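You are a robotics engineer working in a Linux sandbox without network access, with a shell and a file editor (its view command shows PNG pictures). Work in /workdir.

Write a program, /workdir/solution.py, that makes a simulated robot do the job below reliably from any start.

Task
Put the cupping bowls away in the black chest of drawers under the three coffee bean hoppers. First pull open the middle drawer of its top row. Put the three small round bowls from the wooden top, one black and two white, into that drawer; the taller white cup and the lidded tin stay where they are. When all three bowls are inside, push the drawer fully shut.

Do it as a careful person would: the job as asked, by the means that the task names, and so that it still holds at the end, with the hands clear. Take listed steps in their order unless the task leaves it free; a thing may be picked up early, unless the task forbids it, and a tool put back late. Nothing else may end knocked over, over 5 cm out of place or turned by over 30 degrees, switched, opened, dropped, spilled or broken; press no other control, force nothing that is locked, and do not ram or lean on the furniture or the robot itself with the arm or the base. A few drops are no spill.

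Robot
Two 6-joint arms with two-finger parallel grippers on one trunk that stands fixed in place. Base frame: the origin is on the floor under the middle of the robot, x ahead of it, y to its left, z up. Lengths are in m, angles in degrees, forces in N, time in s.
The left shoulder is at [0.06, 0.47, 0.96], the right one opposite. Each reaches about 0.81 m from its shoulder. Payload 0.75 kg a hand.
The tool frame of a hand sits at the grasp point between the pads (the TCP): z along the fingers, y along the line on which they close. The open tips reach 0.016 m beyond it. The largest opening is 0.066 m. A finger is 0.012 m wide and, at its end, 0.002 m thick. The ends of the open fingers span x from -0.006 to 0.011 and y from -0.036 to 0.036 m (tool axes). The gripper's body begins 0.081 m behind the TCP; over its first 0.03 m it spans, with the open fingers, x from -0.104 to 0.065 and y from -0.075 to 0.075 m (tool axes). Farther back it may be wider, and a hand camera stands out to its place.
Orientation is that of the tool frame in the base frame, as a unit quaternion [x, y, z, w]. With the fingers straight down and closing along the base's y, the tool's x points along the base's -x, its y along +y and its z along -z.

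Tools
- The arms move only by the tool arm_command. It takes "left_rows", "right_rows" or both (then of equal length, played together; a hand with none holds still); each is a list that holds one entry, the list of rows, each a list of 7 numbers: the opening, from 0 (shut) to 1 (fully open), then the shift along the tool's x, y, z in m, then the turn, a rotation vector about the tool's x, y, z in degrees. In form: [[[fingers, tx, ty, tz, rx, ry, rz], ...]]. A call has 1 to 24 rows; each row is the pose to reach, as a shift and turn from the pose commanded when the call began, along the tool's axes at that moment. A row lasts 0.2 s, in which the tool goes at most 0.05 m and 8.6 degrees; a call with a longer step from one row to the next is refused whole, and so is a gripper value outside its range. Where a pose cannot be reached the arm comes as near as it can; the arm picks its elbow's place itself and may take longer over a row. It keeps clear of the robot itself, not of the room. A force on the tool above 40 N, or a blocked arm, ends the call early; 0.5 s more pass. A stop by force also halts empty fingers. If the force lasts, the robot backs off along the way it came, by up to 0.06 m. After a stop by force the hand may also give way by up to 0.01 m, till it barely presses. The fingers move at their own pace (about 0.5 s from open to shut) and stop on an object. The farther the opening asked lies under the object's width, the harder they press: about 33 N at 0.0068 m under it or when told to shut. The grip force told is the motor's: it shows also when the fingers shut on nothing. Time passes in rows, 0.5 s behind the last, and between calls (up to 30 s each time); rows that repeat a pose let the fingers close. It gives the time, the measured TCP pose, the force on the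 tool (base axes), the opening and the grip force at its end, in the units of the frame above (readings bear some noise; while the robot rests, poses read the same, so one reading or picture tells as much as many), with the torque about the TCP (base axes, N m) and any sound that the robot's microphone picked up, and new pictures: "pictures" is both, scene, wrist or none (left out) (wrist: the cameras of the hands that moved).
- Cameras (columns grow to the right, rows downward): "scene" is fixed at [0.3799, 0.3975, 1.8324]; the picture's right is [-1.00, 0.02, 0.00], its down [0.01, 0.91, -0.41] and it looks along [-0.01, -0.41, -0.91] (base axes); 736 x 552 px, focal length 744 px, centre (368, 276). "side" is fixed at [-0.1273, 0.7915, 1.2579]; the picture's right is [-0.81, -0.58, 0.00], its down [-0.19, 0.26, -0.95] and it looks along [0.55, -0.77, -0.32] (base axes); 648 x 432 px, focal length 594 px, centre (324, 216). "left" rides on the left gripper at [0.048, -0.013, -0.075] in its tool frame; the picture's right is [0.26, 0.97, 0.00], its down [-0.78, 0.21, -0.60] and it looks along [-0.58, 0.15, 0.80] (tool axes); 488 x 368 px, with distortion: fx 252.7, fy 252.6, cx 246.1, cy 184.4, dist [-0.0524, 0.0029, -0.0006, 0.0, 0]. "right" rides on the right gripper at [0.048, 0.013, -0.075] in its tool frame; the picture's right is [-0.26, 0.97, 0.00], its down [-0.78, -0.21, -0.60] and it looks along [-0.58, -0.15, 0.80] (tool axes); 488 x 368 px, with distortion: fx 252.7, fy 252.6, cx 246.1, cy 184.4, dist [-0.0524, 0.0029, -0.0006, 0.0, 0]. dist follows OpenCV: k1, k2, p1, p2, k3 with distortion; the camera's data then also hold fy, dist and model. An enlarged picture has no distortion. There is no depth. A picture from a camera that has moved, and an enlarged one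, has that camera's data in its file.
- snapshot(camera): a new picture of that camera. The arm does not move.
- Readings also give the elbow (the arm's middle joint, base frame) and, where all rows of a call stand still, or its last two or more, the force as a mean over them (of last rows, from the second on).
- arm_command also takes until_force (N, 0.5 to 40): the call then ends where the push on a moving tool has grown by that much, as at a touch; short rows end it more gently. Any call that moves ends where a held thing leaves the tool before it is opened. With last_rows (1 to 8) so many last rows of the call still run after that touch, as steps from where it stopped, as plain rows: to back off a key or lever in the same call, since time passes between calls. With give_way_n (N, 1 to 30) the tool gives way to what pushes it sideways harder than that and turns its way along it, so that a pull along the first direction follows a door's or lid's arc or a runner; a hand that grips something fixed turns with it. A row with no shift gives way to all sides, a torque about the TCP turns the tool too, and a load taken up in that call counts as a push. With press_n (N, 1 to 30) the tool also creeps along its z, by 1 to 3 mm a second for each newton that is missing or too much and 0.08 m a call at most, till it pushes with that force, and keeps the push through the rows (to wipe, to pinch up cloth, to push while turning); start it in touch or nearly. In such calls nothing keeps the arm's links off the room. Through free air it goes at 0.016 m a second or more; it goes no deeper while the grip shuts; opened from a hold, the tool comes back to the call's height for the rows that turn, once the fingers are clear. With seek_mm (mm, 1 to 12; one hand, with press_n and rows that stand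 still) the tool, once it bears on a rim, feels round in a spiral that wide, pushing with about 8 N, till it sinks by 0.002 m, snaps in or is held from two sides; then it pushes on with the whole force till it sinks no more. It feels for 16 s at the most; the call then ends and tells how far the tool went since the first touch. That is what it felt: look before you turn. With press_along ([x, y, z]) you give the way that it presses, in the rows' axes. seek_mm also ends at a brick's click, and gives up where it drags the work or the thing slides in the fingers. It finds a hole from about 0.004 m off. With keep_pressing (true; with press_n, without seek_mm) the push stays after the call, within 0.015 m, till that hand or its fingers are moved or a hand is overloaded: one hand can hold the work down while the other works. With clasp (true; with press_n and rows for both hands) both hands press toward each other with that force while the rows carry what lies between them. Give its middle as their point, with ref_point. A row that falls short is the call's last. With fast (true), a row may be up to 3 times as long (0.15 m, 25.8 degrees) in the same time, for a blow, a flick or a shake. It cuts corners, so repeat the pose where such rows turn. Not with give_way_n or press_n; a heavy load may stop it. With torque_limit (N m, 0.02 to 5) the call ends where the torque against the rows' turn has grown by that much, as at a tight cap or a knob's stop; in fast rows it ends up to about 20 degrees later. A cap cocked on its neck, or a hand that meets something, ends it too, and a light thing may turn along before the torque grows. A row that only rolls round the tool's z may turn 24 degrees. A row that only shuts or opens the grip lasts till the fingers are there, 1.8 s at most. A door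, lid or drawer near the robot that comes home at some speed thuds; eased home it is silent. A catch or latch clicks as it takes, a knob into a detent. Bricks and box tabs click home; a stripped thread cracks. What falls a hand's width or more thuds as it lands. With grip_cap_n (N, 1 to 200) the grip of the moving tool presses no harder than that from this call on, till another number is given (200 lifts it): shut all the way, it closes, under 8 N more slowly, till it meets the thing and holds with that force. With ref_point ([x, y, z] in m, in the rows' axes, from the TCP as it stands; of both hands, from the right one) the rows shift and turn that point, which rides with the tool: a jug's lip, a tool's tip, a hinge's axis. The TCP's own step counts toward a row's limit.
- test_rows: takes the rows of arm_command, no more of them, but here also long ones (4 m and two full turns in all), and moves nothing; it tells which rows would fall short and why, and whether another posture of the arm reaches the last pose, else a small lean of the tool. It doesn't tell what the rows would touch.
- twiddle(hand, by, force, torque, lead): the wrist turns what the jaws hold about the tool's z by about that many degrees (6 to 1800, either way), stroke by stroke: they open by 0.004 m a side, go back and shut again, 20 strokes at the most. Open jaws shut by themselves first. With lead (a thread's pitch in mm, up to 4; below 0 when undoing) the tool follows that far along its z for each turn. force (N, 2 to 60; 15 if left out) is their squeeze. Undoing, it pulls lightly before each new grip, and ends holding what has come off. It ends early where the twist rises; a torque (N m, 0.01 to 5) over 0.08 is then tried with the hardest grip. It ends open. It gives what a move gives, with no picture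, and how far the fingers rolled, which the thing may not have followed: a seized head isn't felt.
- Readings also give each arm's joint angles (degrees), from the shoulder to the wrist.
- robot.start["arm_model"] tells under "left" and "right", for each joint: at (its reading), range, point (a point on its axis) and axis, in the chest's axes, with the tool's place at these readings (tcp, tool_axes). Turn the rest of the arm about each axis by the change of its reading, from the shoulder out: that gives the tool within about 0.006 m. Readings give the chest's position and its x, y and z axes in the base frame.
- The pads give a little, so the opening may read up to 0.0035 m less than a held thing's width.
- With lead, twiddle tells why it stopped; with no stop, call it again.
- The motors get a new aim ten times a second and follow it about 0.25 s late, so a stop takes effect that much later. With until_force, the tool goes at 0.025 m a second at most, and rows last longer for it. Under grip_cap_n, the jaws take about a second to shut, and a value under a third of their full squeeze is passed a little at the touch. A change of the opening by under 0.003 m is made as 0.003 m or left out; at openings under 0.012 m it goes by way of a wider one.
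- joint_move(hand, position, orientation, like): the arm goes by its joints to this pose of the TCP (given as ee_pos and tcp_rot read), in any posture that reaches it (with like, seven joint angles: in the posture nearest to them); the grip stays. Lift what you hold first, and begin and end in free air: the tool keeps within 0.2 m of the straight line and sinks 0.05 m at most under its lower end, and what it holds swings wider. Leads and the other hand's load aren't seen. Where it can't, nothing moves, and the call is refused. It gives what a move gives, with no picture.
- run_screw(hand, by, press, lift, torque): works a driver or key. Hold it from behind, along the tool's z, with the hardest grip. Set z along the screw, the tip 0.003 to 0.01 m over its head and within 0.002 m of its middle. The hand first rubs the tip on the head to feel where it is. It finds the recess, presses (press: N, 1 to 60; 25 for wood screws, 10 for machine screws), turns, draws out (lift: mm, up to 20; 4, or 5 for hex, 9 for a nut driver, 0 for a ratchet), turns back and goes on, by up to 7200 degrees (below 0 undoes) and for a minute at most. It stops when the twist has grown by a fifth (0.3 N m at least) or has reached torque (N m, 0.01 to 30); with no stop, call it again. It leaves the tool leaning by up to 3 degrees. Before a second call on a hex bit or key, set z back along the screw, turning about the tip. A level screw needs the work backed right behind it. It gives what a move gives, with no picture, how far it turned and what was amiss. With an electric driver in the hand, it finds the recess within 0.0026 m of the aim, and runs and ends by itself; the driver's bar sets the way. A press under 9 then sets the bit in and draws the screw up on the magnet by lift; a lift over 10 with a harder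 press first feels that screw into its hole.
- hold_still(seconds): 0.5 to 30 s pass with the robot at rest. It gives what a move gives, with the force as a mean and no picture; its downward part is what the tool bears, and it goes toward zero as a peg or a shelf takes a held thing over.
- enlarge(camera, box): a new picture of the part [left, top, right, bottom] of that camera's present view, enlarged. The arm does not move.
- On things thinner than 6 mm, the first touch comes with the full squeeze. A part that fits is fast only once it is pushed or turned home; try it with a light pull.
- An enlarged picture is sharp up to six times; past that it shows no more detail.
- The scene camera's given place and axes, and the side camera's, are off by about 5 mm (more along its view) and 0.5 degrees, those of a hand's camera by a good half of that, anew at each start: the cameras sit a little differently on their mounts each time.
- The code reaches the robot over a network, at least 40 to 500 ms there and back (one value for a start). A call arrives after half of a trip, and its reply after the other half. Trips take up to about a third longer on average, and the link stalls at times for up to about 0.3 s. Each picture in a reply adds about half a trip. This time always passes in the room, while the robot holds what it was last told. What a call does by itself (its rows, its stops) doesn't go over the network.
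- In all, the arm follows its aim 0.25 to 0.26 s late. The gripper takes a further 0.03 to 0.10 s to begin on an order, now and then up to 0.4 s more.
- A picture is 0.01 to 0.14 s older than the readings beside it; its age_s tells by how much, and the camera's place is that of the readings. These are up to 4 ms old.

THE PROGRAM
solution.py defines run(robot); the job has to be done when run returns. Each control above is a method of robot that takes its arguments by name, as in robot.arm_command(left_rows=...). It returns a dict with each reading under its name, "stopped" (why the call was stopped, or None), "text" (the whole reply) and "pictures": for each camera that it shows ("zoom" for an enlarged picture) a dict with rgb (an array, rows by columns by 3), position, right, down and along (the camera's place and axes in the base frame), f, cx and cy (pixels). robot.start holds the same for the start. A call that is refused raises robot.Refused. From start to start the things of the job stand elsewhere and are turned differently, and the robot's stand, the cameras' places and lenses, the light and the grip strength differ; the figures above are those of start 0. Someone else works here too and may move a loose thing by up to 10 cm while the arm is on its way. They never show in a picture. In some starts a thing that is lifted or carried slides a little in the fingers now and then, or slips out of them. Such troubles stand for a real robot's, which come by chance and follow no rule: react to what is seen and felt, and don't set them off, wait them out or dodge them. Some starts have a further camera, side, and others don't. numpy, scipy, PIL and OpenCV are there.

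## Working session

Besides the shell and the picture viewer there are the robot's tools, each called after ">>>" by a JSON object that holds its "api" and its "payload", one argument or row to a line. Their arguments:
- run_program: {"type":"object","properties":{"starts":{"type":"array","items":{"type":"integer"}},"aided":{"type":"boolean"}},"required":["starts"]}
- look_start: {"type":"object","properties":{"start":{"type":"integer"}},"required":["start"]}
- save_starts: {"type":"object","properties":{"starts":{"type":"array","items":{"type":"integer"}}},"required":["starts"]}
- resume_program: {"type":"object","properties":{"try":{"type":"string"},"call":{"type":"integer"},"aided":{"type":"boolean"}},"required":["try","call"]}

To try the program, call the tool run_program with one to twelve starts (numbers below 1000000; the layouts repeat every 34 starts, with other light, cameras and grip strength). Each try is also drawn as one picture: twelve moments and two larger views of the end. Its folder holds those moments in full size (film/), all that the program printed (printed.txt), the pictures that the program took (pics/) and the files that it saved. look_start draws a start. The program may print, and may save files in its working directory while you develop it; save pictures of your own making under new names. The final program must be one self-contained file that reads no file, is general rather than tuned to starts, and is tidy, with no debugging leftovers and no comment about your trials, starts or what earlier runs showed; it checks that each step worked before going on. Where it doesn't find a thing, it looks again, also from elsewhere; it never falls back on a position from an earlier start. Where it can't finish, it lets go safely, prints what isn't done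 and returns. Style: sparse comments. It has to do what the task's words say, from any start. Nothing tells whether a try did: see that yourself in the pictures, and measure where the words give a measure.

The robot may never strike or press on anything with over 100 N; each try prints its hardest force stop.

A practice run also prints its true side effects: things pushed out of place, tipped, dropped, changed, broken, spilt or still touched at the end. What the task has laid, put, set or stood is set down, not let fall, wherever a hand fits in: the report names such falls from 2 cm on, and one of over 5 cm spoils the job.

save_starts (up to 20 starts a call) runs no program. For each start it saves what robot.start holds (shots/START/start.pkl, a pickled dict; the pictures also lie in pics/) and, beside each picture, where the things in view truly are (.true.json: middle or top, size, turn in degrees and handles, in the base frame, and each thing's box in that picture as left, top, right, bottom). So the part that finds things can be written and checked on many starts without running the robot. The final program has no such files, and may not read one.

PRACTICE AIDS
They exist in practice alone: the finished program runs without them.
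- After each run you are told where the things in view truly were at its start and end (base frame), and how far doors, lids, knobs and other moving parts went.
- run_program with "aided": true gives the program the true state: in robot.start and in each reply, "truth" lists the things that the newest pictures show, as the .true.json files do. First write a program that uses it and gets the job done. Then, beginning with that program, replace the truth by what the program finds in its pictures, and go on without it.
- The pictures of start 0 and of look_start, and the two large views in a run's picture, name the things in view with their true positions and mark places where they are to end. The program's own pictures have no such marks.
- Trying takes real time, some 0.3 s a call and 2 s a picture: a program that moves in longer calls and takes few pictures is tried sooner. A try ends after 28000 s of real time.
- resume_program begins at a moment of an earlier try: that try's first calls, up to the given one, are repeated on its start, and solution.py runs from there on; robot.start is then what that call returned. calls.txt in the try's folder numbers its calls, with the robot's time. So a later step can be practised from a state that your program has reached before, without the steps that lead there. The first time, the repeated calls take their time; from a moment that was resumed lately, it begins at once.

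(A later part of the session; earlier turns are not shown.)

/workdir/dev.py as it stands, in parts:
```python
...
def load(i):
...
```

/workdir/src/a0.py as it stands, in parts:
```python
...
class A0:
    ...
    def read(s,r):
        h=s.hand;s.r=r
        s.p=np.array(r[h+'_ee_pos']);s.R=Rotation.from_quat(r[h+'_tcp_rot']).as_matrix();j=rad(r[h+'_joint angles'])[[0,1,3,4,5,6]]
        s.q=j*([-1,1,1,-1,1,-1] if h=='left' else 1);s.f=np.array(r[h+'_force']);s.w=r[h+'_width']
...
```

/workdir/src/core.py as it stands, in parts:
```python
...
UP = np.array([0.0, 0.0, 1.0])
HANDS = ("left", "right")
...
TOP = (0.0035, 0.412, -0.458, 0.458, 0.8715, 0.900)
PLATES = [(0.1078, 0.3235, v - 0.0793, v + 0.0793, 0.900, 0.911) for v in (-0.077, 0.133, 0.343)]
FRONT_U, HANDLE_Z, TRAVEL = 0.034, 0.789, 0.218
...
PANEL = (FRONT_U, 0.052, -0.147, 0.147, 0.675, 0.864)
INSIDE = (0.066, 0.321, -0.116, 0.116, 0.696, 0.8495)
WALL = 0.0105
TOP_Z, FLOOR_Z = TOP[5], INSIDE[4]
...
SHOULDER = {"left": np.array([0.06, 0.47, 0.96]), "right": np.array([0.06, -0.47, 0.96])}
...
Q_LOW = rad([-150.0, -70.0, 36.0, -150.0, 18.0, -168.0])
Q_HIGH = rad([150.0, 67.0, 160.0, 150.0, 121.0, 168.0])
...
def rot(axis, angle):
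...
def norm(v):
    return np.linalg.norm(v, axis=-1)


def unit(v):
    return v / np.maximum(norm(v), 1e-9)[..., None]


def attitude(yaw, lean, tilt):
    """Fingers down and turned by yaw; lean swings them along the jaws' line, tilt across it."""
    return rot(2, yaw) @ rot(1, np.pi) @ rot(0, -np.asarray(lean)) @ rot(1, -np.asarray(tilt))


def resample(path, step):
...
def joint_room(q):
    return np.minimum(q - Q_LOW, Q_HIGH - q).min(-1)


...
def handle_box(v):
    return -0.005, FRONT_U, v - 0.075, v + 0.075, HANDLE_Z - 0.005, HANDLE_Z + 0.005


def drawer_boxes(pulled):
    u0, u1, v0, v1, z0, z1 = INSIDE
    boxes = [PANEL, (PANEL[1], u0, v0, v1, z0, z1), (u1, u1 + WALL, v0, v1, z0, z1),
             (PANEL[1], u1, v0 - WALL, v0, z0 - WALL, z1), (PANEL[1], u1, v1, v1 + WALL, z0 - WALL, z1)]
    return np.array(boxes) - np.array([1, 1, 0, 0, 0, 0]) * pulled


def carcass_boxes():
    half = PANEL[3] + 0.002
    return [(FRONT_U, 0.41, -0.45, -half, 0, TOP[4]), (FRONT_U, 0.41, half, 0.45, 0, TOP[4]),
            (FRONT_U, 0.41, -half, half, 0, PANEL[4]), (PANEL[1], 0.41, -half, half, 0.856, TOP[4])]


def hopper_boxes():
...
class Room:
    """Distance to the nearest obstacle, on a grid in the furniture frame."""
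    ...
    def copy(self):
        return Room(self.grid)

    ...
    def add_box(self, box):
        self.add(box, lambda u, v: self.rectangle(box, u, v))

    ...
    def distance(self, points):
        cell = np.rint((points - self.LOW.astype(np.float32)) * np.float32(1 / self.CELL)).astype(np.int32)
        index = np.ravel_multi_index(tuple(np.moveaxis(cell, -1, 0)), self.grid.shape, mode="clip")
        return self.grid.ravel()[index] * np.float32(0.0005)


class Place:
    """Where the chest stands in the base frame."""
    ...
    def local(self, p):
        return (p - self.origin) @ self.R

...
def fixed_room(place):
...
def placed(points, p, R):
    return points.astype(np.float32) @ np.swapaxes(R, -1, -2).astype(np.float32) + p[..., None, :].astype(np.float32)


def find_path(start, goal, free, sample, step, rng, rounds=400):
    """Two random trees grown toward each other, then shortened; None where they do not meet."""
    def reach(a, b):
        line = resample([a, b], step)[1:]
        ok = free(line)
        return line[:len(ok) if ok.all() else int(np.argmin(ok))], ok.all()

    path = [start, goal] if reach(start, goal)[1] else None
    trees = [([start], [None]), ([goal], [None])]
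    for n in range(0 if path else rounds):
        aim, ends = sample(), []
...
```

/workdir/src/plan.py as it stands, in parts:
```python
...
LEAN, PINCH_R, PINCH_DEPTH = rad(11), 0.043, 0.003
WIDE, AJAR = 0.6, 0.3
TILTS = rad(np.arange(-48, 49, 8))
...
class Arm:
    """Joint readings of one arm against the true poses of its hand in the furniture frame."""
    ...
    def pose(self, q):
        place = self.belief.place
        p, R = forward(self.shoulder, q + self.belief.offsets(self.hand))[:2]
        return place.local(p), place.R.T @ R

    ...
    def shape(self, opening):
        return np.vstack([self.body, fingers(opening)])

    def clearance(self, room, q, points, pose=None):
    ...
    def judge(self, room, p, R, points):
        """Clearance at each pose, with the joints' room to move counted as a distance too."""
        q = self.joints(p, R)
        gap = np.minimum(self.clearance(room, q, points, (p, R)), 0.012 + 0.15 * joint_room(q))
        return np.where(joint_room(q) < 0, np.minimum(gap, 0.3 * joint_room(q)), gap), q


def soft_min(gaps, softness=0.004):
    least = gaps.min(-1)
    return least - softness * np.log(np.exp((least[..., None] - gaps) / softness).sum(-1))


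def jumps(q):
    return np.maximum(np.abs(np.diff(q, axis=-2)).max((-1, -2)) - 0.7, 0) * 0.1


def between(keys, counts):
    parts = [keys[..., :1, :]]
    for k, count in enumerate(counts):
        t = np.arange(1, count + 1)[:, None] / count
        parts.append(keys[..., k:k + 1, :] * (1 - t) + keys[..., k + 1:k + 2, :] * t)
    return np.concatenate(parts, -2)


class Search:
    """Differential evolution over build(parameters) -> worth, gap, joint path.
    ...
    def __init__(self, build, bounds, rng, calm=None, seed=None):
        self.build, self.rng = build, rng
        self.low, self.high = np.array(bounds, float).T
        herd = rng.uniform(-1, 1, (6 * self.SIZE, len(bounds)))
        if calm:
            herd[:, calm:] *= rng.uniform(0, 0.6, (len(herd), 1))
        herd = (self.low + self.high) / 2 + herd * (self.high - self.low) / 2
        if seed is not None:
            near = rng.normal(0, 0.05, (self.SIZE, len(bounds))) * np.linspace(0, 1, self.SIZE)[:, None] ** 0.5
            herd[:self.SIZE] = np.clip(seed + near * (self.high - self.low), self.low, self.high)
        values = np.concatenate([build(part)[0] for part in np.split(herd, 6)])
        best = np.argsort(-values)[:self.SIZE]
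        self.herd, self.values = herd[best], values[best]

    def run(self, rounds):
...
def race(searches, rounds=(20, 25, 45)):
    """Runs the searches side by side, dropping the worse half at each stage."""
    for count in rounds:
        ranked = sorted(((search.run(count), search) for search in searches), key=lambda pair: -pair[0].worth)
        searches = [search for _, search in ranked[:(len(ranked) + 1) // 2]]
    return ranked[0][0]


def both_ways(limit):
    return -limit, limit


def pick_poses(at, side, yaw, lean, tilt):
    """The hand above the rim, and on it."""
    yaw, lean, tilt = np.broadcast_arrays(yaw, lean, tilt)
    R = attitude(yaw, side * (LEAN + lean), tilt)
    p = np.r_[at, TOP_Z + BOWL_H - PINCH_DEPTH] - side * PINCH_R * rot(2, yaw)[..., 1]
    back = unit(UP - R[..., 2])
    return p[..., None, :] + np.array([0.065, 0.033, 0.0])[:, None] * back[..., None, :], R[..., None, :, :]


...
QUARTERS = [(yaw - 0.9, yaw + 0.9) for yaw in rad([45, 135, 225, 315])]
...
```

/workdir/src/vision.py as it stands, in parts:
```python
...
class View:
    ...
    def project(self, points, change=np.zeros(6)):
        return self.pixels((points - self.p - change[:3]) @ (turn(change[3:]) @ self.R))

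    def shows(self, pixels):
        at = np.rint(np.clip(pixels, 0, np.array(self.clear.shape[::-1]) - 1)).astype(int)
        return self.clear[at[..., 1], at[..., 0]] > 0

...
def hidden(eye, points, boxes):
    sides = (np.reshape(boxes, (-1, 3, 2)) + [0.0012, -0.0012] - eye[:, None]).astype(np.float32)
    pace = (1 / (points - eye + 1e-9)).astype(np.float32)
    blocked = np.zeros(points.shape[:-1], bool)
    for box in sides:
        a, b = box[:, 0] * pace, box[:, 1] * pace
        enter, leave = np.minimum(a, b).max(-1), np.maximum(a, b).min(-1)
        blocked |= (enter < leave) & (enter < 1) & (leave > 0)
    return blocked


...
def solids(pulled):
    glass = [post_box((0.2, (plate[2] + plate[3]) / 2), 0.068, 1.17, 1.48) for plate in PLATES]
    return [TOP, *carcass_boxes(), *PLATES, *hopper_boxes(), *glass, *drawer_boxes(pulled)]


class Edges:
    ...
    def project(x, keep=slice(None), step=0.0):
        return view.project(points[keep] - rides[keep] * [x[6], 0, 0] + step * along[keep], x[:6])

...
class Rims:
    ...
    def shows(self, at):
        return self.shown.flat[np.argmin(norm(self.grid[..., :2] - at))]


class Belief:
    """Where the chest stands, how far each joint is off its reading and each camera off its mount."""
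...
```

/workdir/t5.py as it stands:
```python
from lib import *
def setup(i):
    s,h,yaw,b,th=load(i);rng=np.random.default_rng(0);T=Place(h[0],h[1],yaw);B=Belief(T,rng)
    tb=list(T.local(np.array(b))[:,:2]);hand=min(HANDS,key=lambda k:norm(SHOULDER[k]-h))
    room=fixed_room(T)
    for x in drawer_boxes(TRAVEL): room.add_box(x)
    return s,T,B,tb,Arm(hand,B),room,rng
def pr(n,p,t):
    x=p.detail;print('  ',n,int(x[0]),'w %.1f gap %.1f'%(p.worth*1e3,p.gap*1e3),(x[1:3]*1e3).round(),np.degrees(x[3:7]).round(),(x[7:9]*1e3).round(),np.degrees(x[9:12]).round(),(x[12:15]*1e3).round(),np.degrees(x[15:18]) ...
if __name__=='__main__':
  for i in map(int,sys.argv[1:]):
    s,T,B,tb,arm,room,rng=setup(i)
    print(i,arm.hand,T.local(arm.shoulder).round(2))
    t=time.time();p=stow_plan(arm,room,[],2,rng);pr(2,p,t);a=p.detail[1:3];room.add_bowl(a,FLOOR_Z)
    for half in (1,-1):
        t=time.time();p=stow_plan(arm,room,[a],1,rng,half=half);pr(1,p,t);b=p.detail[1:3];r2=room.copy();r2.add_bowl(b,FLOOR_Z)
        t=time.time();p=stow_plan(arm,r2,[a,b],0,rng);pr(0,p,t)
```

View /workdir/view/t2.png

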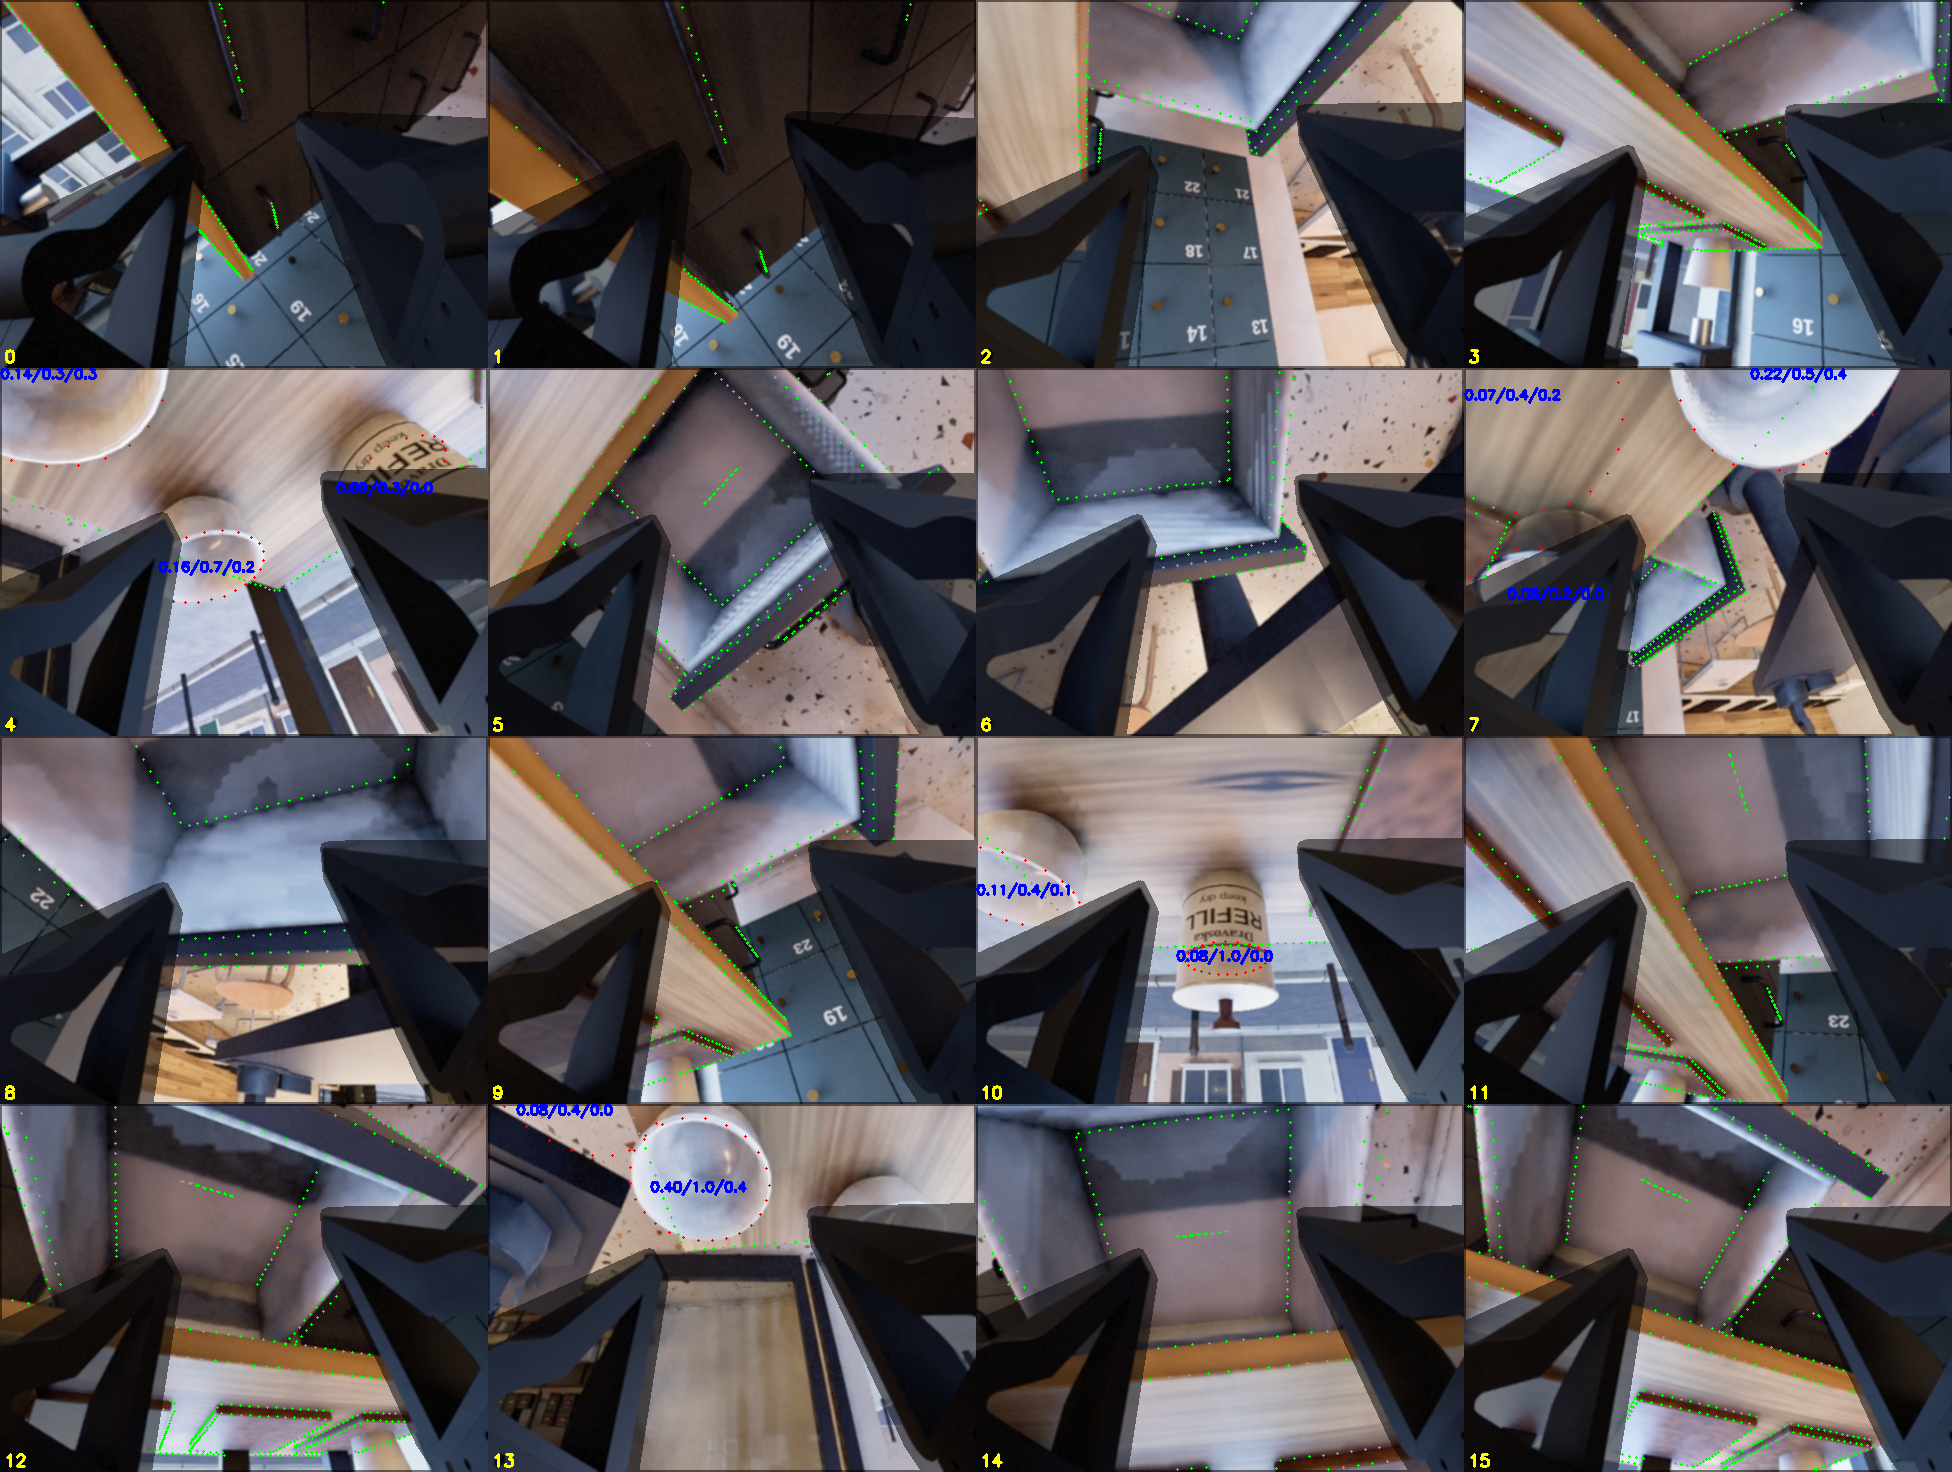

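```bash
cd /workdir && python3 - <<'EOF'
import re
c=open('src/core.py').read()
i=c.index('\n\ndef find_path')
c=c[:i]
open('src/core.py','w').write(c)

v=open('src/vision.py').read()
v=v.replace('''    sides = (np.reshape(boxes, (-1, 3, 2)) + [0.0012, -0.0012] - eye[:, None]).astype(np.float32)
    pace = (1 / (points - eye + 1e-9)).astype(np.float32)
    blocked = np.zeros(points.shape[:-1], bool)
    for box in sides:
        a, b = box[:, 0] * pace, box[:, 1] * pace
''','''    pace = (1 / (points - eye + 1e-9)).astype(np.float32)
    blocked = np.zeros(pace.shape[:-1], bool)
    for box in np.reshape(boxes, (-1, 3, 2)) + [0.0012, -0.0012]:
        a, b = ((side - eye).astype(np.float32) * pace for side in box.T)
''')
v=v.replace('''    return [TOP, *carcass_boxes(), *PLATES, *hopper_boxes(), *glass, *drawer_boxes(pulled)]''',
'''    floor = INSIDE[0] - pulled, FRONT_U, *INSIDE[2:4], FLOOR_Z - WALL, FLOOR_Z
    return [TOP, *carcass_boxes(), *PLATES, *hopper_boxes(), *glass, *drawer_boxes(pulled), floor]''')
open('src/vision.py','w').write(v)

p=open('src/plan.py').read()
p=p.replace('''    """The hand above the rim, and on it."""''','''    """The hand on its way to the rim, on it, and lifted."""''')
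p=p.replace('''    back = unit(UP - R[..., 2])
    return p[..., None, :] + np.array([0.065, 0.033, 0.0])[:, None] * back[..., None, :], R[..., None, :, :]
''','''    back = unit(UP - R[..., 2])
    return np.stack([p + 0.065 * back, p + 0.033 * back, p, p + LIFT * UP], -2), R[..., None, :, :]
''')
p=p.replace("WIDE, AJAR = 0.6, 0.3","WIDE, AJAR, LIFT = 0.6, 0.3, 0.025")
p+='''

def route(arm, room, start, goal, opening, rng, grip=None):
    """A short way with room to spare; a held bowl stays level, low, and over the top or the drawer."""
    points = arm.shape(opening) if grip is None else np.vstack([arm.shape(opening), grip.points])
    count = int(np.clip(np.abs(goal - start).max() / 0.2, 4, 9))
    thirds = np.linspace(start, goal, 4)

    def build(x):
        q = between(thirds + np.pad(x.reshape(-1, 2, 6), ((0, 0), (1, 1), (0, 0))), [count] * 3)
        p, R = arm.pose(q)
        gaps = np.minimum(arm.clearance(room, q, points, (p, R)), 0.03 + 0.2 * joint_room(q))
        toll = 1 + (np.maximum(0.045 - gaps, 0) / 0.012) ** 3
        if grip:
            u, v, z = np.moveaxis(p + R @ grip.p, -1, 0)
            off = np.minimum(np.maximum(0.025 - u, np.abs(v) - 0.43), np.maximum(-0.12 - u, np.abs(v) - 0.08))
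            slant = np.arccos(np.clip(R[..., 2, :] @ grip.R[:, 2], -1, 1))
            toll += (np.maximum(off, 0) / 0.012) ** 2 + (slant / 0.2) ** 4 + (np.maximum(z - 0.99, 0) / 0.03) ** 2
        steps = norm(np.diff(p, axis=1)) + 0.06 * norm(np.diff(q, axis=1))
        return -(steps * (toll[:, 1:] + toll[:, :-1])).sum(1), gaps.min(1), q

    needed = min(0.012, arm.clearance(room, thirds[::3], points).min() - 0.004)
    for scale in (0.5, 0.9, 1.3):
        bounds = [both_ways(scale * limit) for limit in (0.7, 0.8, 0.9, 1.2, 0.9, 1.2) * 2]
        path = resample(Search(build, bounds, rng, calm=0, seed=np.zeros(12)).run(int(70 * scale)).path, 0.012)
        if arm.clearance(room, path, points).min() > needed and joint_room(path).min() > min(
                joint_room(thirds).min(), 0) - 0.08:
            return path
    return None


def viewpoint(arm, lens, room, start, targets, weights, boxes, rng):
    """Joints near the present ones at which the hand's camera sees the targets from above."""
    points = arm.shape(1.0)

    def build(q):
        p, R = arm.pose(q)
        eye = (p + R @ lens.p)[:, None]
        seen = lens.shows(lens.project((targets - p[:, None]) @ R)) & ~hidden(eye, targets, boxes)
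        steep = np.clip((unit(eye - targets)[..., 2] - 0.25) / 0.45, 0, 1)
        near = np.clip(np.minimum(norm(eye - targets) / 0.15, 0.35 / norm(eye - targets)), 0, 1)
        aimed = (unit(targets - eye) * (R @ lens.R[:, 2])[:, None]).sum(-1).mean(1)
        gap = arm.clearance(room, q, points, (p, R))
        worth = (seen * steep * near) @ weights / weights.sum() + 0.1 * aimed - 0.02 * ((q - start) ** 2).sum(1)
        return worth - 40 * np.maximum(0.033 - gap, 0) - 3 * np.maximum(0.95 - p[:, 2], 0), gap, q

    return race([Search(build, np.c_[Q_LOW + 0.12, Q_HIGH - 0.12], rng) for _ in range(3)], (20, 30))


def stroke_gaps(arm, room, drawer, p, R, pulled, opening):
    """Clearances of a hand that works on the moving drawer, which only its fingertips may touch."""
    points = arm.shape(opening)
    fixed, q = arm.judge(room, p, R, points)
    riding = placed(points[points[:, 2] < -0.015], p + pulled[..., None] * [1, 0, 0], R)
    return np.minimum(fixed, drawer.distance(riding).min(-1) + 0.003), q


def pull_plan(arm, room, drawer, pulled, rng):
    """Way in, grip on the handle's bar, pull as far as the arm has room, and way out."""
    along = np.r_[0, 0, np.linspace(0, 1, 9), 1]
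    back = np.r_[0.09, 0.04, np.zeros(9), 0.045]

    def build(x):
        side, v, dip, swing, more_dip, more_swing, reach = np.split(x, 7, axis=1)
        R = rot(1, -dip - more_dip * along) @ attitude(side * np.pi / 2, 0, side * (swing + more_swing * along))
        out = pulled + reach * along
        p = np.stack(np.broadcast_arrays(-out, v, HANDLE_Z), -1) - back[:, None] * R[..., 2]
        gaps, q = stroke_gaps(arm, room, drawer, p, R, np.minimum(out, TRAVEL), WIDE)
        strain = 0.01 * (dip - 1.05) ** 2 + 0.006 * swing ** 2 + 0.008 * more_dip ** 2 + 0.02 * more_swing ** 2
        return soft_min(np.minimum(gaps, 0.022)) + (0.1 * reach - strain)[:, 0] - jumps(q), gaps.min(1), q

    bounds = [(-0.025, 0.025), (0.85, 1.3), (-0.7, 0.7), (-0.6, 0.2), (-0.35, 0.35), (0.0, TRAVEL + 0.012 - pulled)]
    return race([Search(build, [(side, side), *bounds], rng) for side in (1, -1)], (25, 25))


def shove_plan(arm, room, drawer, pulled, way, rng):
    """A stroke with the shut fingertips: inward on the front (way 1), or outward on the wall behind it (way -1)."""
    along = np.r_[0, 0, np.linspace(0, 1, 9), 1, 1]
    off = np.r_[0.02, 0.02, np.zeros(9), 0.025, 0.03]
    face, left = (PANEL[0], pulled) if way > 0 else (INSIDE[0], TRAVEL - pulled)

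    def build(x):
        first, change, (v, z, reach) = x[:, None, :3], x[:, None, 3:6], np.split(x[:, 6:], 3, axis=1)
        roll, dip, swing = np.moveaxis(first + change * along[:, None], -1, 0)
        R = rot(1, -way * dip) @ rot(0, swing) @ attitude(roll, 0, 0)
        out = pulled - way * reach * along
        p = np.stack(np.broadcast_arrays(face - out - way * off, v, z), -1) - 0.016 * R[..., 2]
        p[:, [0, -1]] -= 0.055 * R[:, [0, -1], :, 2]
        gaps, q = stroke_gaps(arm, room, drawer, p, R, out, 0.0)
        strain = 0.002 * (change[:, 0] ** 2).sum(1) + 0.004 * (swing ** 2).mean(1) + 0.03 * np.maximum(
            0.45 - dip, 0).mean(1) + 0.3 * v[:, 0] ** 2
        return soft_min(np.minimum(gaps, 0.022)) + 0.07 * reach[:, 0] - strain - jumps(q), gaps.min(1), q

    bounds = [(0.1, 1.4), (-0.8, 0.8), (-0.9, 0.9), (-0.7, 0.9), (-0.6, 0.6), (-0.08, 0.08),
              (0.822, 0.842) if way > 0 else (0.81, 0.83), (0.0, left)]
    return race([Search(build, [rolls, *bounds], rng) for rolls in QUARTERS], (20, 25, 25))


SPOTS = [np.array([0.058, v]) for v in np.arange(-0.34, 0.13, 0.045)]


def relay_hop(tables, final, count):
    """The first move on the best way from one of the first count places to where the final grip can be taken.

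    tables[hand][place] holds the worth of each grip there; gives worth, hand, from, to and the grip's index."""
    moves = {hand: np.minimum(table[:, None], table[None]) for hand, table in tables.items()}
    onward, best = final.copy(), (-1.0,)
    onward[:count] = -1
    for _ in range(3):
        further = onward.copy()
        for hand, move in moves.items():
            worth = np.minimum(move, onward[None, :, None]) + 0.05 * (move + onward[None, :, None]) - 0.004
            at = np.unravel_index(np.argmax(worth[:count]), worth[:count].shape)
            best = max(best, (worth[at], hand, *at))
            further[count:] = np.maximum(further[count:], worth[count:].max((1, 2)))
        onward = further
    return best
'''
p=p.replace("        if calm:\n","        if calm is not None:\n")
open('src/plan.py','w').write(p)
EOF
cat > t7.py <<'EOF'
from t5 import *
for i in map(int,sys.argv[1:]):
    s,h,yaw,b,th=load(i);rng=np.random.default_rng(0);T=Place(h[0],h[1],yaw);B=Belief(T,rng)
    hand=min(HANDS,key=lambda k:norm(SHOULDER[k]-h));arm=Arm(hand,B);room=fixed_room(T)
    room.add_box((0.0,.4,-.46,-.05,.9,.96))
    drawer=Room()
    for x in [*drawer_boxes(0),handle_box(0)]: drawer.add_box(x)
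    t=time.time();p=pull_plan(arm,room,drawer,0,rng);x=p.detail
    print(i,hand,T.local(arm.shoulder).round(2),'pull gap %.1f'%(p.gap*1e3),x[0],round(x[1]*1e3),np.degrees(x[2:6]).round(),round(x[6]*1e3),np.degrees(p.path[[2,-2]]).round().tolist(),'%.1f'%(time.time()-t))
    pulled=min(x[6],TRAVEL)
    def sh(pulled,way):
        t=time.time();p=shove_plan(arm,room,drawer,pulled,way,rng);x=p.detail
        print('    shove',way,'gap %.1f'%(p.gap*1e3),np.degrees(x[:6]).round(),(x[6:]*1e3).round(),np.degrees(p.path[[2,-3]]).round().tolist(),'%.1f'%(time.time()-t),flush=True);return pulled-way*x[8]
    if pulled<TRAVEL-.003: sh(pulled,-1)
    pulled=sh(TRAVEL,1)
    if pulled>.002: sh(pulled,1)
EOF
(python3 t7.py $(seq 0 16) > a.txt &  python3 t7.py $(seq 17 33) > b.txt; wait); cat a.txt b.txt
```

```text
0 left [-0.38  0.24  0.96] pull gap 19.0 1.0 8 [ 54.   1. -18.  -1.] 98 [[-47.0, 31.0, 128.0, 116.0, 42.0, 114.0], [-55.0, 19.0, 137.0, 86.0, 28.0, 136.0]] 1.4
17 right [-0.16 -0.52  0.96] pull gap 22.0 1.0 -25 [60.  1. -1.  0.] 230 [[46.0, 53.0, 80.0, -67.0, 70.0, 39.0], [71.0, 62.0, 59.0, -52.0, 92.0, 40.0]] 1.5Traceback (most recent call last):
  File "/workdir/t7.py", line 14, in <module>
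    if pulled<TRAVEL-.003: sh(pulled,-1)
                           ~~^^^^^^^^^^^
  File "/workdir/t7.py", line 12, in sh
    t=time.time();p=shove_plan(arm,room,drawer,pulled,way,rng);x=p.detail
                    ~~~~~~~~~~^^^^^^^^^^^^^^^^^^^^^^^^^^^^^^^^
  File "/workdir/src/plan.py", line 312, in shove_plan
    return race([Search(build, [rolls, *bounds], rng) for rolls in QUARTERS], (20, 25, 25))
                 ~~~~~~^^^^^^^^^^^^^^^^^^^^^^^^^^^^^^
  File "/workdir/src/plan.py", line 97, in __init__
    values = np.concatenate([build(part)[0] for part in np.split(herd, 6)])
                             ~~~~~^^^^^^
  File "/workdir/src/plan.py", line 304, in build
    p[:, [0, -1]] -= 0.055 * R[:, [0, -1], :, 2]
ValueError: operands could not be broadcast together with shapes (70,2,3) (2,70,3) (70,2,3) 
Traceback (most recent call last):
  File "/workdir/t7.py", line 15, in <module>
    pulled=sh(TRAVEL,1)
  File "/workdir/t7.py", line 12, in sh
    t=time.time();p=shove_plan(arm,room,drawer,pulled,way,rng);x=p.detail
                    ~~~~~~~~~~^^^^^^^^^^^^^^^^^^^^^^^^^^^^^^^^
  File "/workdir/src/plan.py", line 312, in shove_plan
    return race([Search(build, [rolls, *bounds], rng) for rolls in QUARTERS], (20, 25, 25))
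                 ~~~~~~^^^^^^^^^^^^^^^^^^^^^^^^^^^^^^
  File "/workdir/src/plan.py", line 97, in __init__
    values = np.concatenate([build(part)[0] for part in np.split(herd, 6)])
                             ~~~~~^^^^^^
  File "/workdir/src/plan.py", line 304, in build
    p[:, [0, -1]] -= 0.055 * R[:, [0, -1], :, 2]
ValueError: operands could not be broadcast together with shapes (70,2,3) (2,70,3) (70,2,3) 
```

```bash
cd /workdir && python3 - <<'EOF'
p=open('src/plan.py').read()
p=p.replace('''z), -1) - 0.016 * R[..., 2]
        p[:, [0, -1]] -= 0.055 * R[:, [0, -1], :, 2]
''','''z), -1) - back[:, None] * R[..., 2]
''')
p=p.replace('''    off = np.r_[0.02, 0.02, np.zeros(9), 0.025, 0.03]
''','''    off, back = np.r_[0.02, 0.02, np.zeros(9), 0.025, 0.03], np.r_[0.055, np.zeros(11), 0.055] + 0.016
''')
open('src/plan.py','w').write(p)
EOF
(python3 t7.py $(seq 0 16) > a.txt &  python3 t7.py $(seq 17 33) > b.txt; wait); cat a.txt b.txt | sed 's/\.0,/,/g;s/\.0\]/]/g'
```

```text
0 left [-0.38  0.24  0.96] pull gap 19.0 1.0 8 [ 54.   1. -18.  -1.] 98 [[-47, 31, 128, 116, 42, 114], [-55, 19, 137, 86, 28, 136]] 1.4
    shove -1 gap -9.0 [92.  9. -0.  0. 16.  4.] [ 20. 829. 120.] [[-30, 25, 98, -5, 65, -119], [-36, 21, 110, -12, 73, -122]] 3.9
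    shove 1 gap 20.5 [270.  32.  -0.  -0.  20.   0.] [  0. 842. 179.] [[-72, -0, 142, 52, 40, -24], [-50, 18, 130, 100, 38, -49]] 3.9
    shove 1 gap 20.5 [89. 71. -1.  2.  2.  1.] [  1. 822.  36.] [[-54, 32, 134, 121, 63, 104], [-50, 35, 128, 125, 63, 104]] 3.9
1 left [-0.21  0.3   0.96] pull gap 19.0 1.0 -25 [ 58.  19. -14.   8.] 230 [[-38, 42, 107, 62, 72, 133], [-64, 43, 96, 26, 87, 137]] 1.4
    shove 1 gap 22.0 [ -3.  60.  16.   2.  20. -15.] [-21. 824. 218.] [[-67, 37, 105, 42, 89, -140], [-40, 41, 122, 92, 79, -162]] 3.3
2 right [-0.26 -0.42  0.96] pull gap 28.0 1.0 -18 [60. -0.  0.  0.] 230 [[33, 43, 103, -82, 59, 51], [64, 45, 99, -57, 77, 55]] 1.4
    shove 1 gap 22.0 [179.  75.  -1.   0.   5.   1.] [  1. 823. 218.] [[62, 49, 93, -67, 89, -35], [34, 49, 97, -94, 76, -33]] 3.3
3 left [-0.42  0.28  0.96] pull gap 19.0 -1.0 15 [ 54.   0. -18.  -0.] 146 [[-46, 36, 113, 108, 37, -53], [-59, 22, 129, 75, 31, -36]] 1.4
    shove -1 gap 9.0 [217.  13.  -2.  -8.  24.  -1.] [ 31. 830.  72.] [[-32, 30, 89, -10, 71, 115], [-31, 35, 89, -21, 87, 126]] 3.2
    shove 1 gap 20.5 [ 5. 44. -1. -3. 22.  1.] [  5. 842. 185.] [[-72, 12, 134, 72, 44, -135], [-51, 31, 118, 113, 50, -150]] 3.3
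    shove 1 gap 20.5 [267.  75.  -1.   5.   2.   5.] [  6. 822.  33.] [[-52, 39, 118, 122, 61, -67], [-50, 43, 110, 117, 62, -66]] 3.2
4 left [-0.38  0.34  0.96] pull gap 19.0 1.0 -7 [ 54.  -0. -18.  -0.] 98 [[-58, 39, 107, 93, 43, 133], [-65, 29, 114, 62, 36, 154]] 1.5
    shove -1 gap -9.0 [82.  6. -4.  3. 21.  0.] [  4. 829. 120.] [[-41, 33, 83, -8, 65, -119], [-45, 30, 94, -22, 74, -120]] 3.2
    shove 1 gap 20.5 [270.  32.   0.  -1.  20.   0.] [  2. 842. 178.] [[-77, 14, 121, 45, 47, -19], [-59, 27, 111, 80, 44, -32]] 3.4
    shove 1 gap 20.5 [89. 69.  0.  1.  4.  1.] [  3. 822.  36.] [[-63, 37, 114, 103, 60, 121], [-59, 41, 109, 108, 61, 119]] 3.6
5 right [-0.06 -0.62  0.96] pull gap 18.7 1.0 -25 [ 62.  24. -16.   9.] 224 [[56, 60, 68, -79, 63, 44], [75, 64, 52, -61, 66, 44]] 1.6
    shove 1 gap 20.5 [ 41.  55.  26.   1.  18. -10.] [-34. 840. 186.] [[75, 60, 51, -61, 79, 84], [60, 60, 61, -78, 80, 83]] 3.3
    shove 1 gap 20.5 [263.  70.  14.   4.   5.   1.] [-42. 823.  28.] [[59, 61, 60, -73, 80, -139], [57, 62, 63, -79, 79, -140]] 3.3
6 left [-0.38  0.24  0.96] pull gap 19.0 1.0 8 [ 54.   1. -18.  -1.] 98 [[-47, 31, 128, 116, 42, 114], [-55, 19, 137, 86, 28, 136]] 1.4
    shove -1 gap -9.0 [92.  9. -0.  0. 16.  4.] [ 20. 829. 120.] [[-30, 25, 98, -5, 65, -119], [-36, 21, 110, -12, 73, -122]] 3.5
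    shove 1 gap 20.5 [270.  32.  -0.  -0.  20.   0.] [  0. 842. 179.] [[-72, -0, 142, 52, 40, -24], [-50, 18, 130, 100, 38, -49]] 3.4
    shove 1 gap 20.5 [89. 71. -1.  2.  2.  1.] [  1. 822.  36.] [[-54, 32, 134, 121, 63, 104], [-50, 35, 128, 125, 63, 104]] 3.3
7 left [-0.38  0.34  0.96] pull gap 19.0 1.0 -7 [ 54.  -0. -18.  -0.] 98 [[-58, 39, 107, 93, 43, 133], [-65, 29, 114, 62, 36, 154]] 1.2
    shove -1 gap -9.0 [82.  6. -4.  3. 21.  0.] [  4. 829. 120.] [[-41, 33, 83, -8, 65, -119], [-45, 30, 94, -22, 74, -120]] 2.9
    shove 1 gap 20.5 [270.  32.   0.  -1.  20.   0.] [  2. 842. 178.] [[-77, 14, 121, 45, 47, -19], [-59, 27, 111, 80, 44, -32]] 3.3
    shove 1 gap 20.5 [89. 69.  0.  1.  4.  1.] [  3. 822.  36.] [[-63, 37, 114, 103, 60, 121], [-59, 41, 109, 108, 61, 119]] 3.3
8 left [-0.38  0.24  0.96] pull gap 19.0 1.0 8 [ 54.   1. -18.  -1.] 98 [[-47, 31, 128, 116, 42, 114], [-55, 19, 137, 86, 28, 136]] 1.5
    shove -1 gap -9.0 [92.  9. -0.  0. 16.  4.] [ 20. 829. 120.] [[-30, 25, 98, -5, 65, -119], [-36, 21, 110, -12, 73, -122]] 3.2
    shove 1 gap 20.5 [270.  32.  -0.  -0.  20.   0.] [  0. 842. 179.] [[-72, -0, 142, 52, 40, -24], [-50, 18, 130, 100, 38, -49]] 3.3
    shove 1 gap 20.5 [89. 71. -1.  2.  2.  1.] [  1. 822.  36.] [[-54, 32, 134, 121, 63, 104], [-50, 35, 128, 125, 63, 104]] 3.3
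9 right [-0.11 -0.57  0.96] pull gap 22.0 1.0 -25 [57. 11. -8.  4.] 230 [[51, 55, 74, -67, 66, 39], [73, 63, 52, -51, 81, 38]] 1.4
    shove 1 gap 20.5 [ 87.  64.  18.   2.  12. -10.] [-15. 822. 218.] [[73, 61, 57, -64, 85, 41], [52, 61, 65, -79, 81, 39]] 3.5
10 right [-0.11 -0.57  0.96] pull gap 21.9 1.0 -25 [57. 11. -7.  4.] 230 [[51, 55, 74, -68, 66, 39], [73, 63, 52, -52, 81, 38]] 1.5
    shove 1 gap 20.5 [359.  62.  18.   2.  15. -10.] [-14. 822. 218.] [[72, 60, 57, -63, 84, 128], [52, 61, 65, -80, 81, 127]] 3.5
11 right [-0.16 -0.42  0.96] pull gap 22.0 1.0 25 [57. -5. -4. -1.] 230 [[46, 48, 89, -62, 71, 41], [71, 55, 70, -42, 91, 43]] 1.5
    shove 1 gap 22.0 [ 8. 68. -2. -5. 12.  2.] [  8. 824. 218.] [[72, 51, 81, -54, 96, 130], [47, 50, 96, -82, 84, 143]] 3.4
12 right [-0.21 -0.28  0.96] pull gap 16.0 -1.0 25 [ 61. -25. -15. -12.] 229 [[37, 42, 110, -60, 76, -131], [63, 44, 97, -22, 92, -136]] 1.5
    shove 1 gap 20.5 [  5.  64. -17.  -2.  20.  10.] [ 52. 829. 216.] [[67, 39, 102, -43, 92, 139], [40, 44, 115, -85, 85, 156]] 3.4
13 right [-0.26 -0.52  0.96] pull gap 27.9 -1.0 -2 [60.  0. -0. -0.] 230 [[36, 59, 67, -70, 66, -151], [60, 61, 62, -57, 85, -144]] 1.5
    shove 1 gap 22.0 [270.  77.   3.   1.   4.  -3.] [ -1. 824. 218.] [[60, 61, 67, -72, 91, -141], [36, 63, 65, -88, 77, -145]] 3.5
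14 right [-0.06 -0.62  0.96] pull gap 18.7 1.0 -25 [ 62.  24. -16.   9.] 224 [[56, 60, 68, -79, 63, 44], [75, 64, 52, -61, 66, 44]] 1.4
    shove 1 gap 20.5 [ 41.  55.  26.   1.  18. -10.] [-34. 840. 186.] [[75, 60, 51, -61, 79, 84], [60, 60, 61, -78, 80, 83]] 3.4
    shove 1 gap 20.5 [263.  70.  14.   4.   5.   1.] [-42. 823.  28.] [[59, 61, 60, -73, 80, -139], [57, 62, 63, -79, 79, -140]] 3.4
15 right [-0.16 -0.52  0.96] pull gap 22.0 1.0 -25 [60.  1. -1.  0.] 230 [[46, 53, 80, -67, 70, 39], [71, 62, 59, -52, 92, 40]] 1.5
    shove 1 gap 21.5 [272.  67.   6.  -1.  10.  -5.] [ -4. 822. 218.] [[69, 59, 62, -61, 92, -144], [47, 59, 71, -78, 82, -142]] 3.3
16 right [-0.21 -0.47  0.96] pull gap 28.0 1.0 25 [60.  0. -0. -0.] 230 [[41, 54, 78, -69, 68, 37], [66, 60, 65, -54, 88, 40]] 1.4
    shove 1 gap 22.0 [362.  75.  -1.  -1.   4.   0.] [  0. 824. 218.] [[66, 57, 74, -65, 96, 132], [41, 54, 85, -86, 80, 136]] 3.4
17 right [-0.16 -0.52  0.96] pull gap 22.0 1.0 -25 [60.  1. -1.  0.] 230 [[46, 53, 80, -67, 70, 39], [71, 62, 59, -52, 92, 40]] 1.4
    shove 1 gap 21.5 [272.  67.   6.  -1.  10.  -5.] [ -4. 822. 218.] [[69, 59, 62, -61, 92, -144], [47, 59, 71, -78, 82, -142]] 3.3
18 right [-0.21 -0.37  0.96] pull gap 22.0 1.0 25 [57. -5. -4. -1.] 230 [[39, 42, 102, -69, 64, 47], [68, 45, 92, -44, 81, 49]] 1.4
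    shove 1 gap 22.0 [ 7. 68. -4. -5. 13.  3.] [  7. 824. 218.] [[69, 42, 100, -55, 88, 138], [40, 45, 109, -89, 80, 151]] 3.3
19 right [-0.06 -0.62  0.96] pull gap 18.7 1.0 -25 [ 62.  24. -16.   9.] 224 [[56, 60, 68, -79, 63, 44], [75, 64, 52, -61, 66, 44]] 1.5
    shove 1 gap 20.5 [ 41.  55.  26.   1.  18. -10.] [-34. 840. 186.] [[75, 60, 51, -61, 79, 84], [60, 60, 61, -78, 80, 83]] 3.2
    shove 1 gap 20.5 [263.  70.  14.   4.   5.   1.] [-42. 823.  28.] [[59, 61, 60, -73, 80, -139], [57, 62, 63, -79, 79, -140]] 3.2
20 right [-0.21 -0.47  0.96] pull gap 28.0 1.0 25 [60.  0. -0. -0.] 230 [[41, 54, 78, -69, 68, 37], [66, 60, 65, -54, 88, 40]] 1.4
    shove 1 gap 22.0 [362.  75.  -1.  -1.   4.   0.] [  0. 824. 218.] [[66, 57, 74, -65, 96, 132], [41, 54, 85, -86, 80, 136]] 3.3
21 right [-0.16 -0.52  0.96] pull gap 22.0 1.0 -25 [60.  1. -1.  0.] 230 [[46, 53, 80, -67, 70, 39], [71, 62, 59, -52, 92, 40]] 1.4
    shove 1 gap 21.5 [272.  67.   6.  -1.  10.  -5.] [ -4. 822. 218.] [[69, 59, 62, -61, 92, -144], [47, 59, 71, -78, 82, -142]] 3.2
22 right [-0.21 -0.28  0.96] pull gap 16.0 -1.0 25 [ 61. -25. -15. -12.] 229 [[37, 42, 110, -60, 76, -131], [63, 44, 97, -22, 92, -136]] 1.5
    shove 1 gap 20.5 [  5.  64. -17.  -2.  20.  10.] [ 52. 829. 216.] [[67, 39, 102, -43, 92, 139], [40, 44, 115, -85, 85, 156]] 3.4
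23 right [-0.21 -0.47  0.96] pull gap 28.0 1.0 25 [60.  0. -0. -0.] 230 [[41, 54, 78, -69, 68, 37], [66, 60, 65, -54, 88, 40]] 1.4
    shove 1 gap 22.0 [362.  75.  -1.  -1.   4.   0.] [  0. 824. 218.] [[66, 57, 74, -65, 96, 132], [41, 54, 85, -86, 80, 136]] 3.3
24 left [-0.38  0.34  0.96] pull gap 19.0 1.0 -7 [ 54.  -0. -18.  -0.] 98 [[-58, 39, 107, 93, 43, 133], [-65, 29, 114, 62, 36, 154]] 1.5
    shove -1 gap -9.0 [82.  6. -4.  3. 21.  0.] [  4. 829. 120.] [[-41, 33, 83, -8, 65, -119], [-45, 30, 94, -22, 74, -120]] 3.2
    shove 1 gap 20.5 [270.  32.   0.  -1.  20.   0.] [  2. 842. 178.] [[-77, 14, 121, 45, 47, -19], [-59, 27, 111, 80, 44, -32]] 3.4
    shove 1 gap 20.5 [89. 69.  0.  1.  4.  1.] [  3. 822.  36.] [[-63, 37, 114, 103, 60, 121], [-59, 41, 109, 108, 61, 119]] 3.3
25 right [-0.16 -0.52  0.96] pull gap 22.0 1.0 -25 [60.  1. -1.  0.] 230 [[46, 53, 80, -67, 70, 39], [71, 62, 59, -52, 92, 40]] 1.4
    shove 1 gap 21.5 [272.  67.   6.  -1.  10.  -5.] [ -4. 822. 218.] [[69, 59, 62, -61, 92, -144], [47, 59, 71, -78, 82, -142]] 3.2
26 right [-0.31 -0.28  0.96] pull gap 22.0 1.0 25 [57. -5. -4. -2.] 230 [[21, 35, 120, -91, 53, 57], [59, 32, 124, -55, 65, 61]] 1.4
    shove 1 gap 21.5 [88. 65. -9.  1. 11.  8.] [  7. 822. 218.] [[57, 30, 126, -61, 75, 66], [20, 38, 126, -110, 70, 75]] 3.3
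27 left [-0.42  0.18  0.96] pull gap 19.0 -1.0 -4 [ 54.   0. -18.  -0.] 146 [[-36, 32, 126, 128, 37, -68], [-49, 16, 143, 98, 26, -52]] 1.4
    shove -1 gap 9.0 [225.  12.  -6. -13.  25.   3.] [ 29. 830.  72.] [[-19, 22, 104, -11, 63, 121], [-20, 29, 101, -15, 84, 133]] 3.1
    shove 1 gap 20.5 [359.  44.  -1.   1.  19.   1.] [  1. 841. 184.] [[-63, -0, 152, 85, 38, -137], [-38, 23, 132, 129, 45, -159]] 3.0
    shove 1 gap 21.5 [270.  75.  -1.   1.   2.   0.] [  0. 822.  34.] [[-40, 35, 133, 138, 65, -82], [-36, 37, 127, 140, 64, -81]] 2.9
28 right [-0.16 -0.52  0.96] pull gap 22.0 1.0 -25 [60.  1. -1.  0.] 230 [[46, 53, 80, -67, 70, 39], [71, 62, 59, -52, 92, 40]] 1.4
    shove 1 gap 21.5 [272.  67.   6.  -1.  10.  -5.] [ -4. 822. 218.] [[69, 59, 62, -61, 92, -144], [47, 59, 71, -78, 82, -142]] 3.2
29 left [-0.48  0.13  0.96] pull gap 19.0 -1.0 -21 [ 54.  -0. -19.   0.] 197 [[-26, 34, 120, 138, 32, -69], [-44, 14, 148, 110, 25, -60]] 1.3
    shove -1 gap 15.5 [202.  31.  -3.  -3.   5.   1.] [ 37. 830.  21.] [[-11, 32, 91, -8, 86, 149], [-11, 33, 93, -8, 89, 152]] 3.1
    shove 1 gap 20.5 [354.  53.   6.  -1.  29.   3.] [ -7. 828. 218.] [[-54, 11, 152, 104, 47, -148], [-31, 42, 118, 136, 68, -158]] 3.2
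30 right [-0.06 -0.62  0.96] pull gap 18.7 1.0 -25 [ 62.  24. -16.   9.] 224 [[56, 60, 68, -79, 63, 44], [75, 64, 52, -61, 66, 44]] 1.4
    shove 1 gap 20.5 [ 41.  55.  26.   1.  18. -10.] [-34. 840. 186.] [[75, 60, 51, -61, 79, 84], [60, 60, 61, -78, 80, 83]] 3.4
    shove 1 gap 20.5 [263.  70.  14.   4.   5.   1.] [-42. 823.  28.] [[59, 61, 60, -73, 80, -139], [57, 62, 63, -79, 79, -140]] 3.2
31 right [-0.16 -0.52  0.96] pull gap 22.0 1.0 -25 [60.  1. -1.  0.] 230 [[46, 53, 80, -67, 70, 39], [71, 62, 59, -52, 92, 40]] 1.5
    shove 1 gap 21.5 [272.  67.   6.  -1.  10.  -5.] [ -4. 822. 218.] [[69, 59, 62, -61, 92, -144], [47, 59, 71, -78, 82, -142]] 3.4
32 right [-0.21 -0.47  0.96] pull gap 28.0 1.0 25 [60.  0. -0. -0.] 230 [[41, 54, 78, -69, 68, 37], [66, 60, 65, -54, 88, 40]] 1.5
    shove 1 gap 22.0 [362.  75.  -1.  -1.   4.   0.] [  0. 824. 218.] [[66, 57, 74, -65, 96, 132], [41, 54, 85, -86, 80, 136]] 3.4
33 left [-0.42  0.18  0.96] pull gap 19.0 -1.0 -4 [ 54.   0. -18.  -0.] 146 [[-36, 32, 126, 128, 37, -68], [-49, 16, 143, 98, 26, -52]] 1.5
    shove -1 gap 9.0 [225.  12.  -6. -13.  25.   3.] [ 29. 830.  72.] [[-19, 22, 104, -11, 63, 121], [-20, 29, 101, -15, 84, 133]] 3.3
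    shove 1 gap 20.5 [359.  44.  -1.   1.  19.   1.] [  1. 841. 184.] [[-63, -0, 152, 85, 38, -137], [-38, 23, 132, 129, 45, -159]] 3.3
    shove 1 gap 21.5 [270.  75.  -1.   1.   2.   0.] [  0. 822.  34.] [[-40, 35, 133, 138, 65, -82], [-36, 37, 127, 140, 64, -81]] 3.4
```

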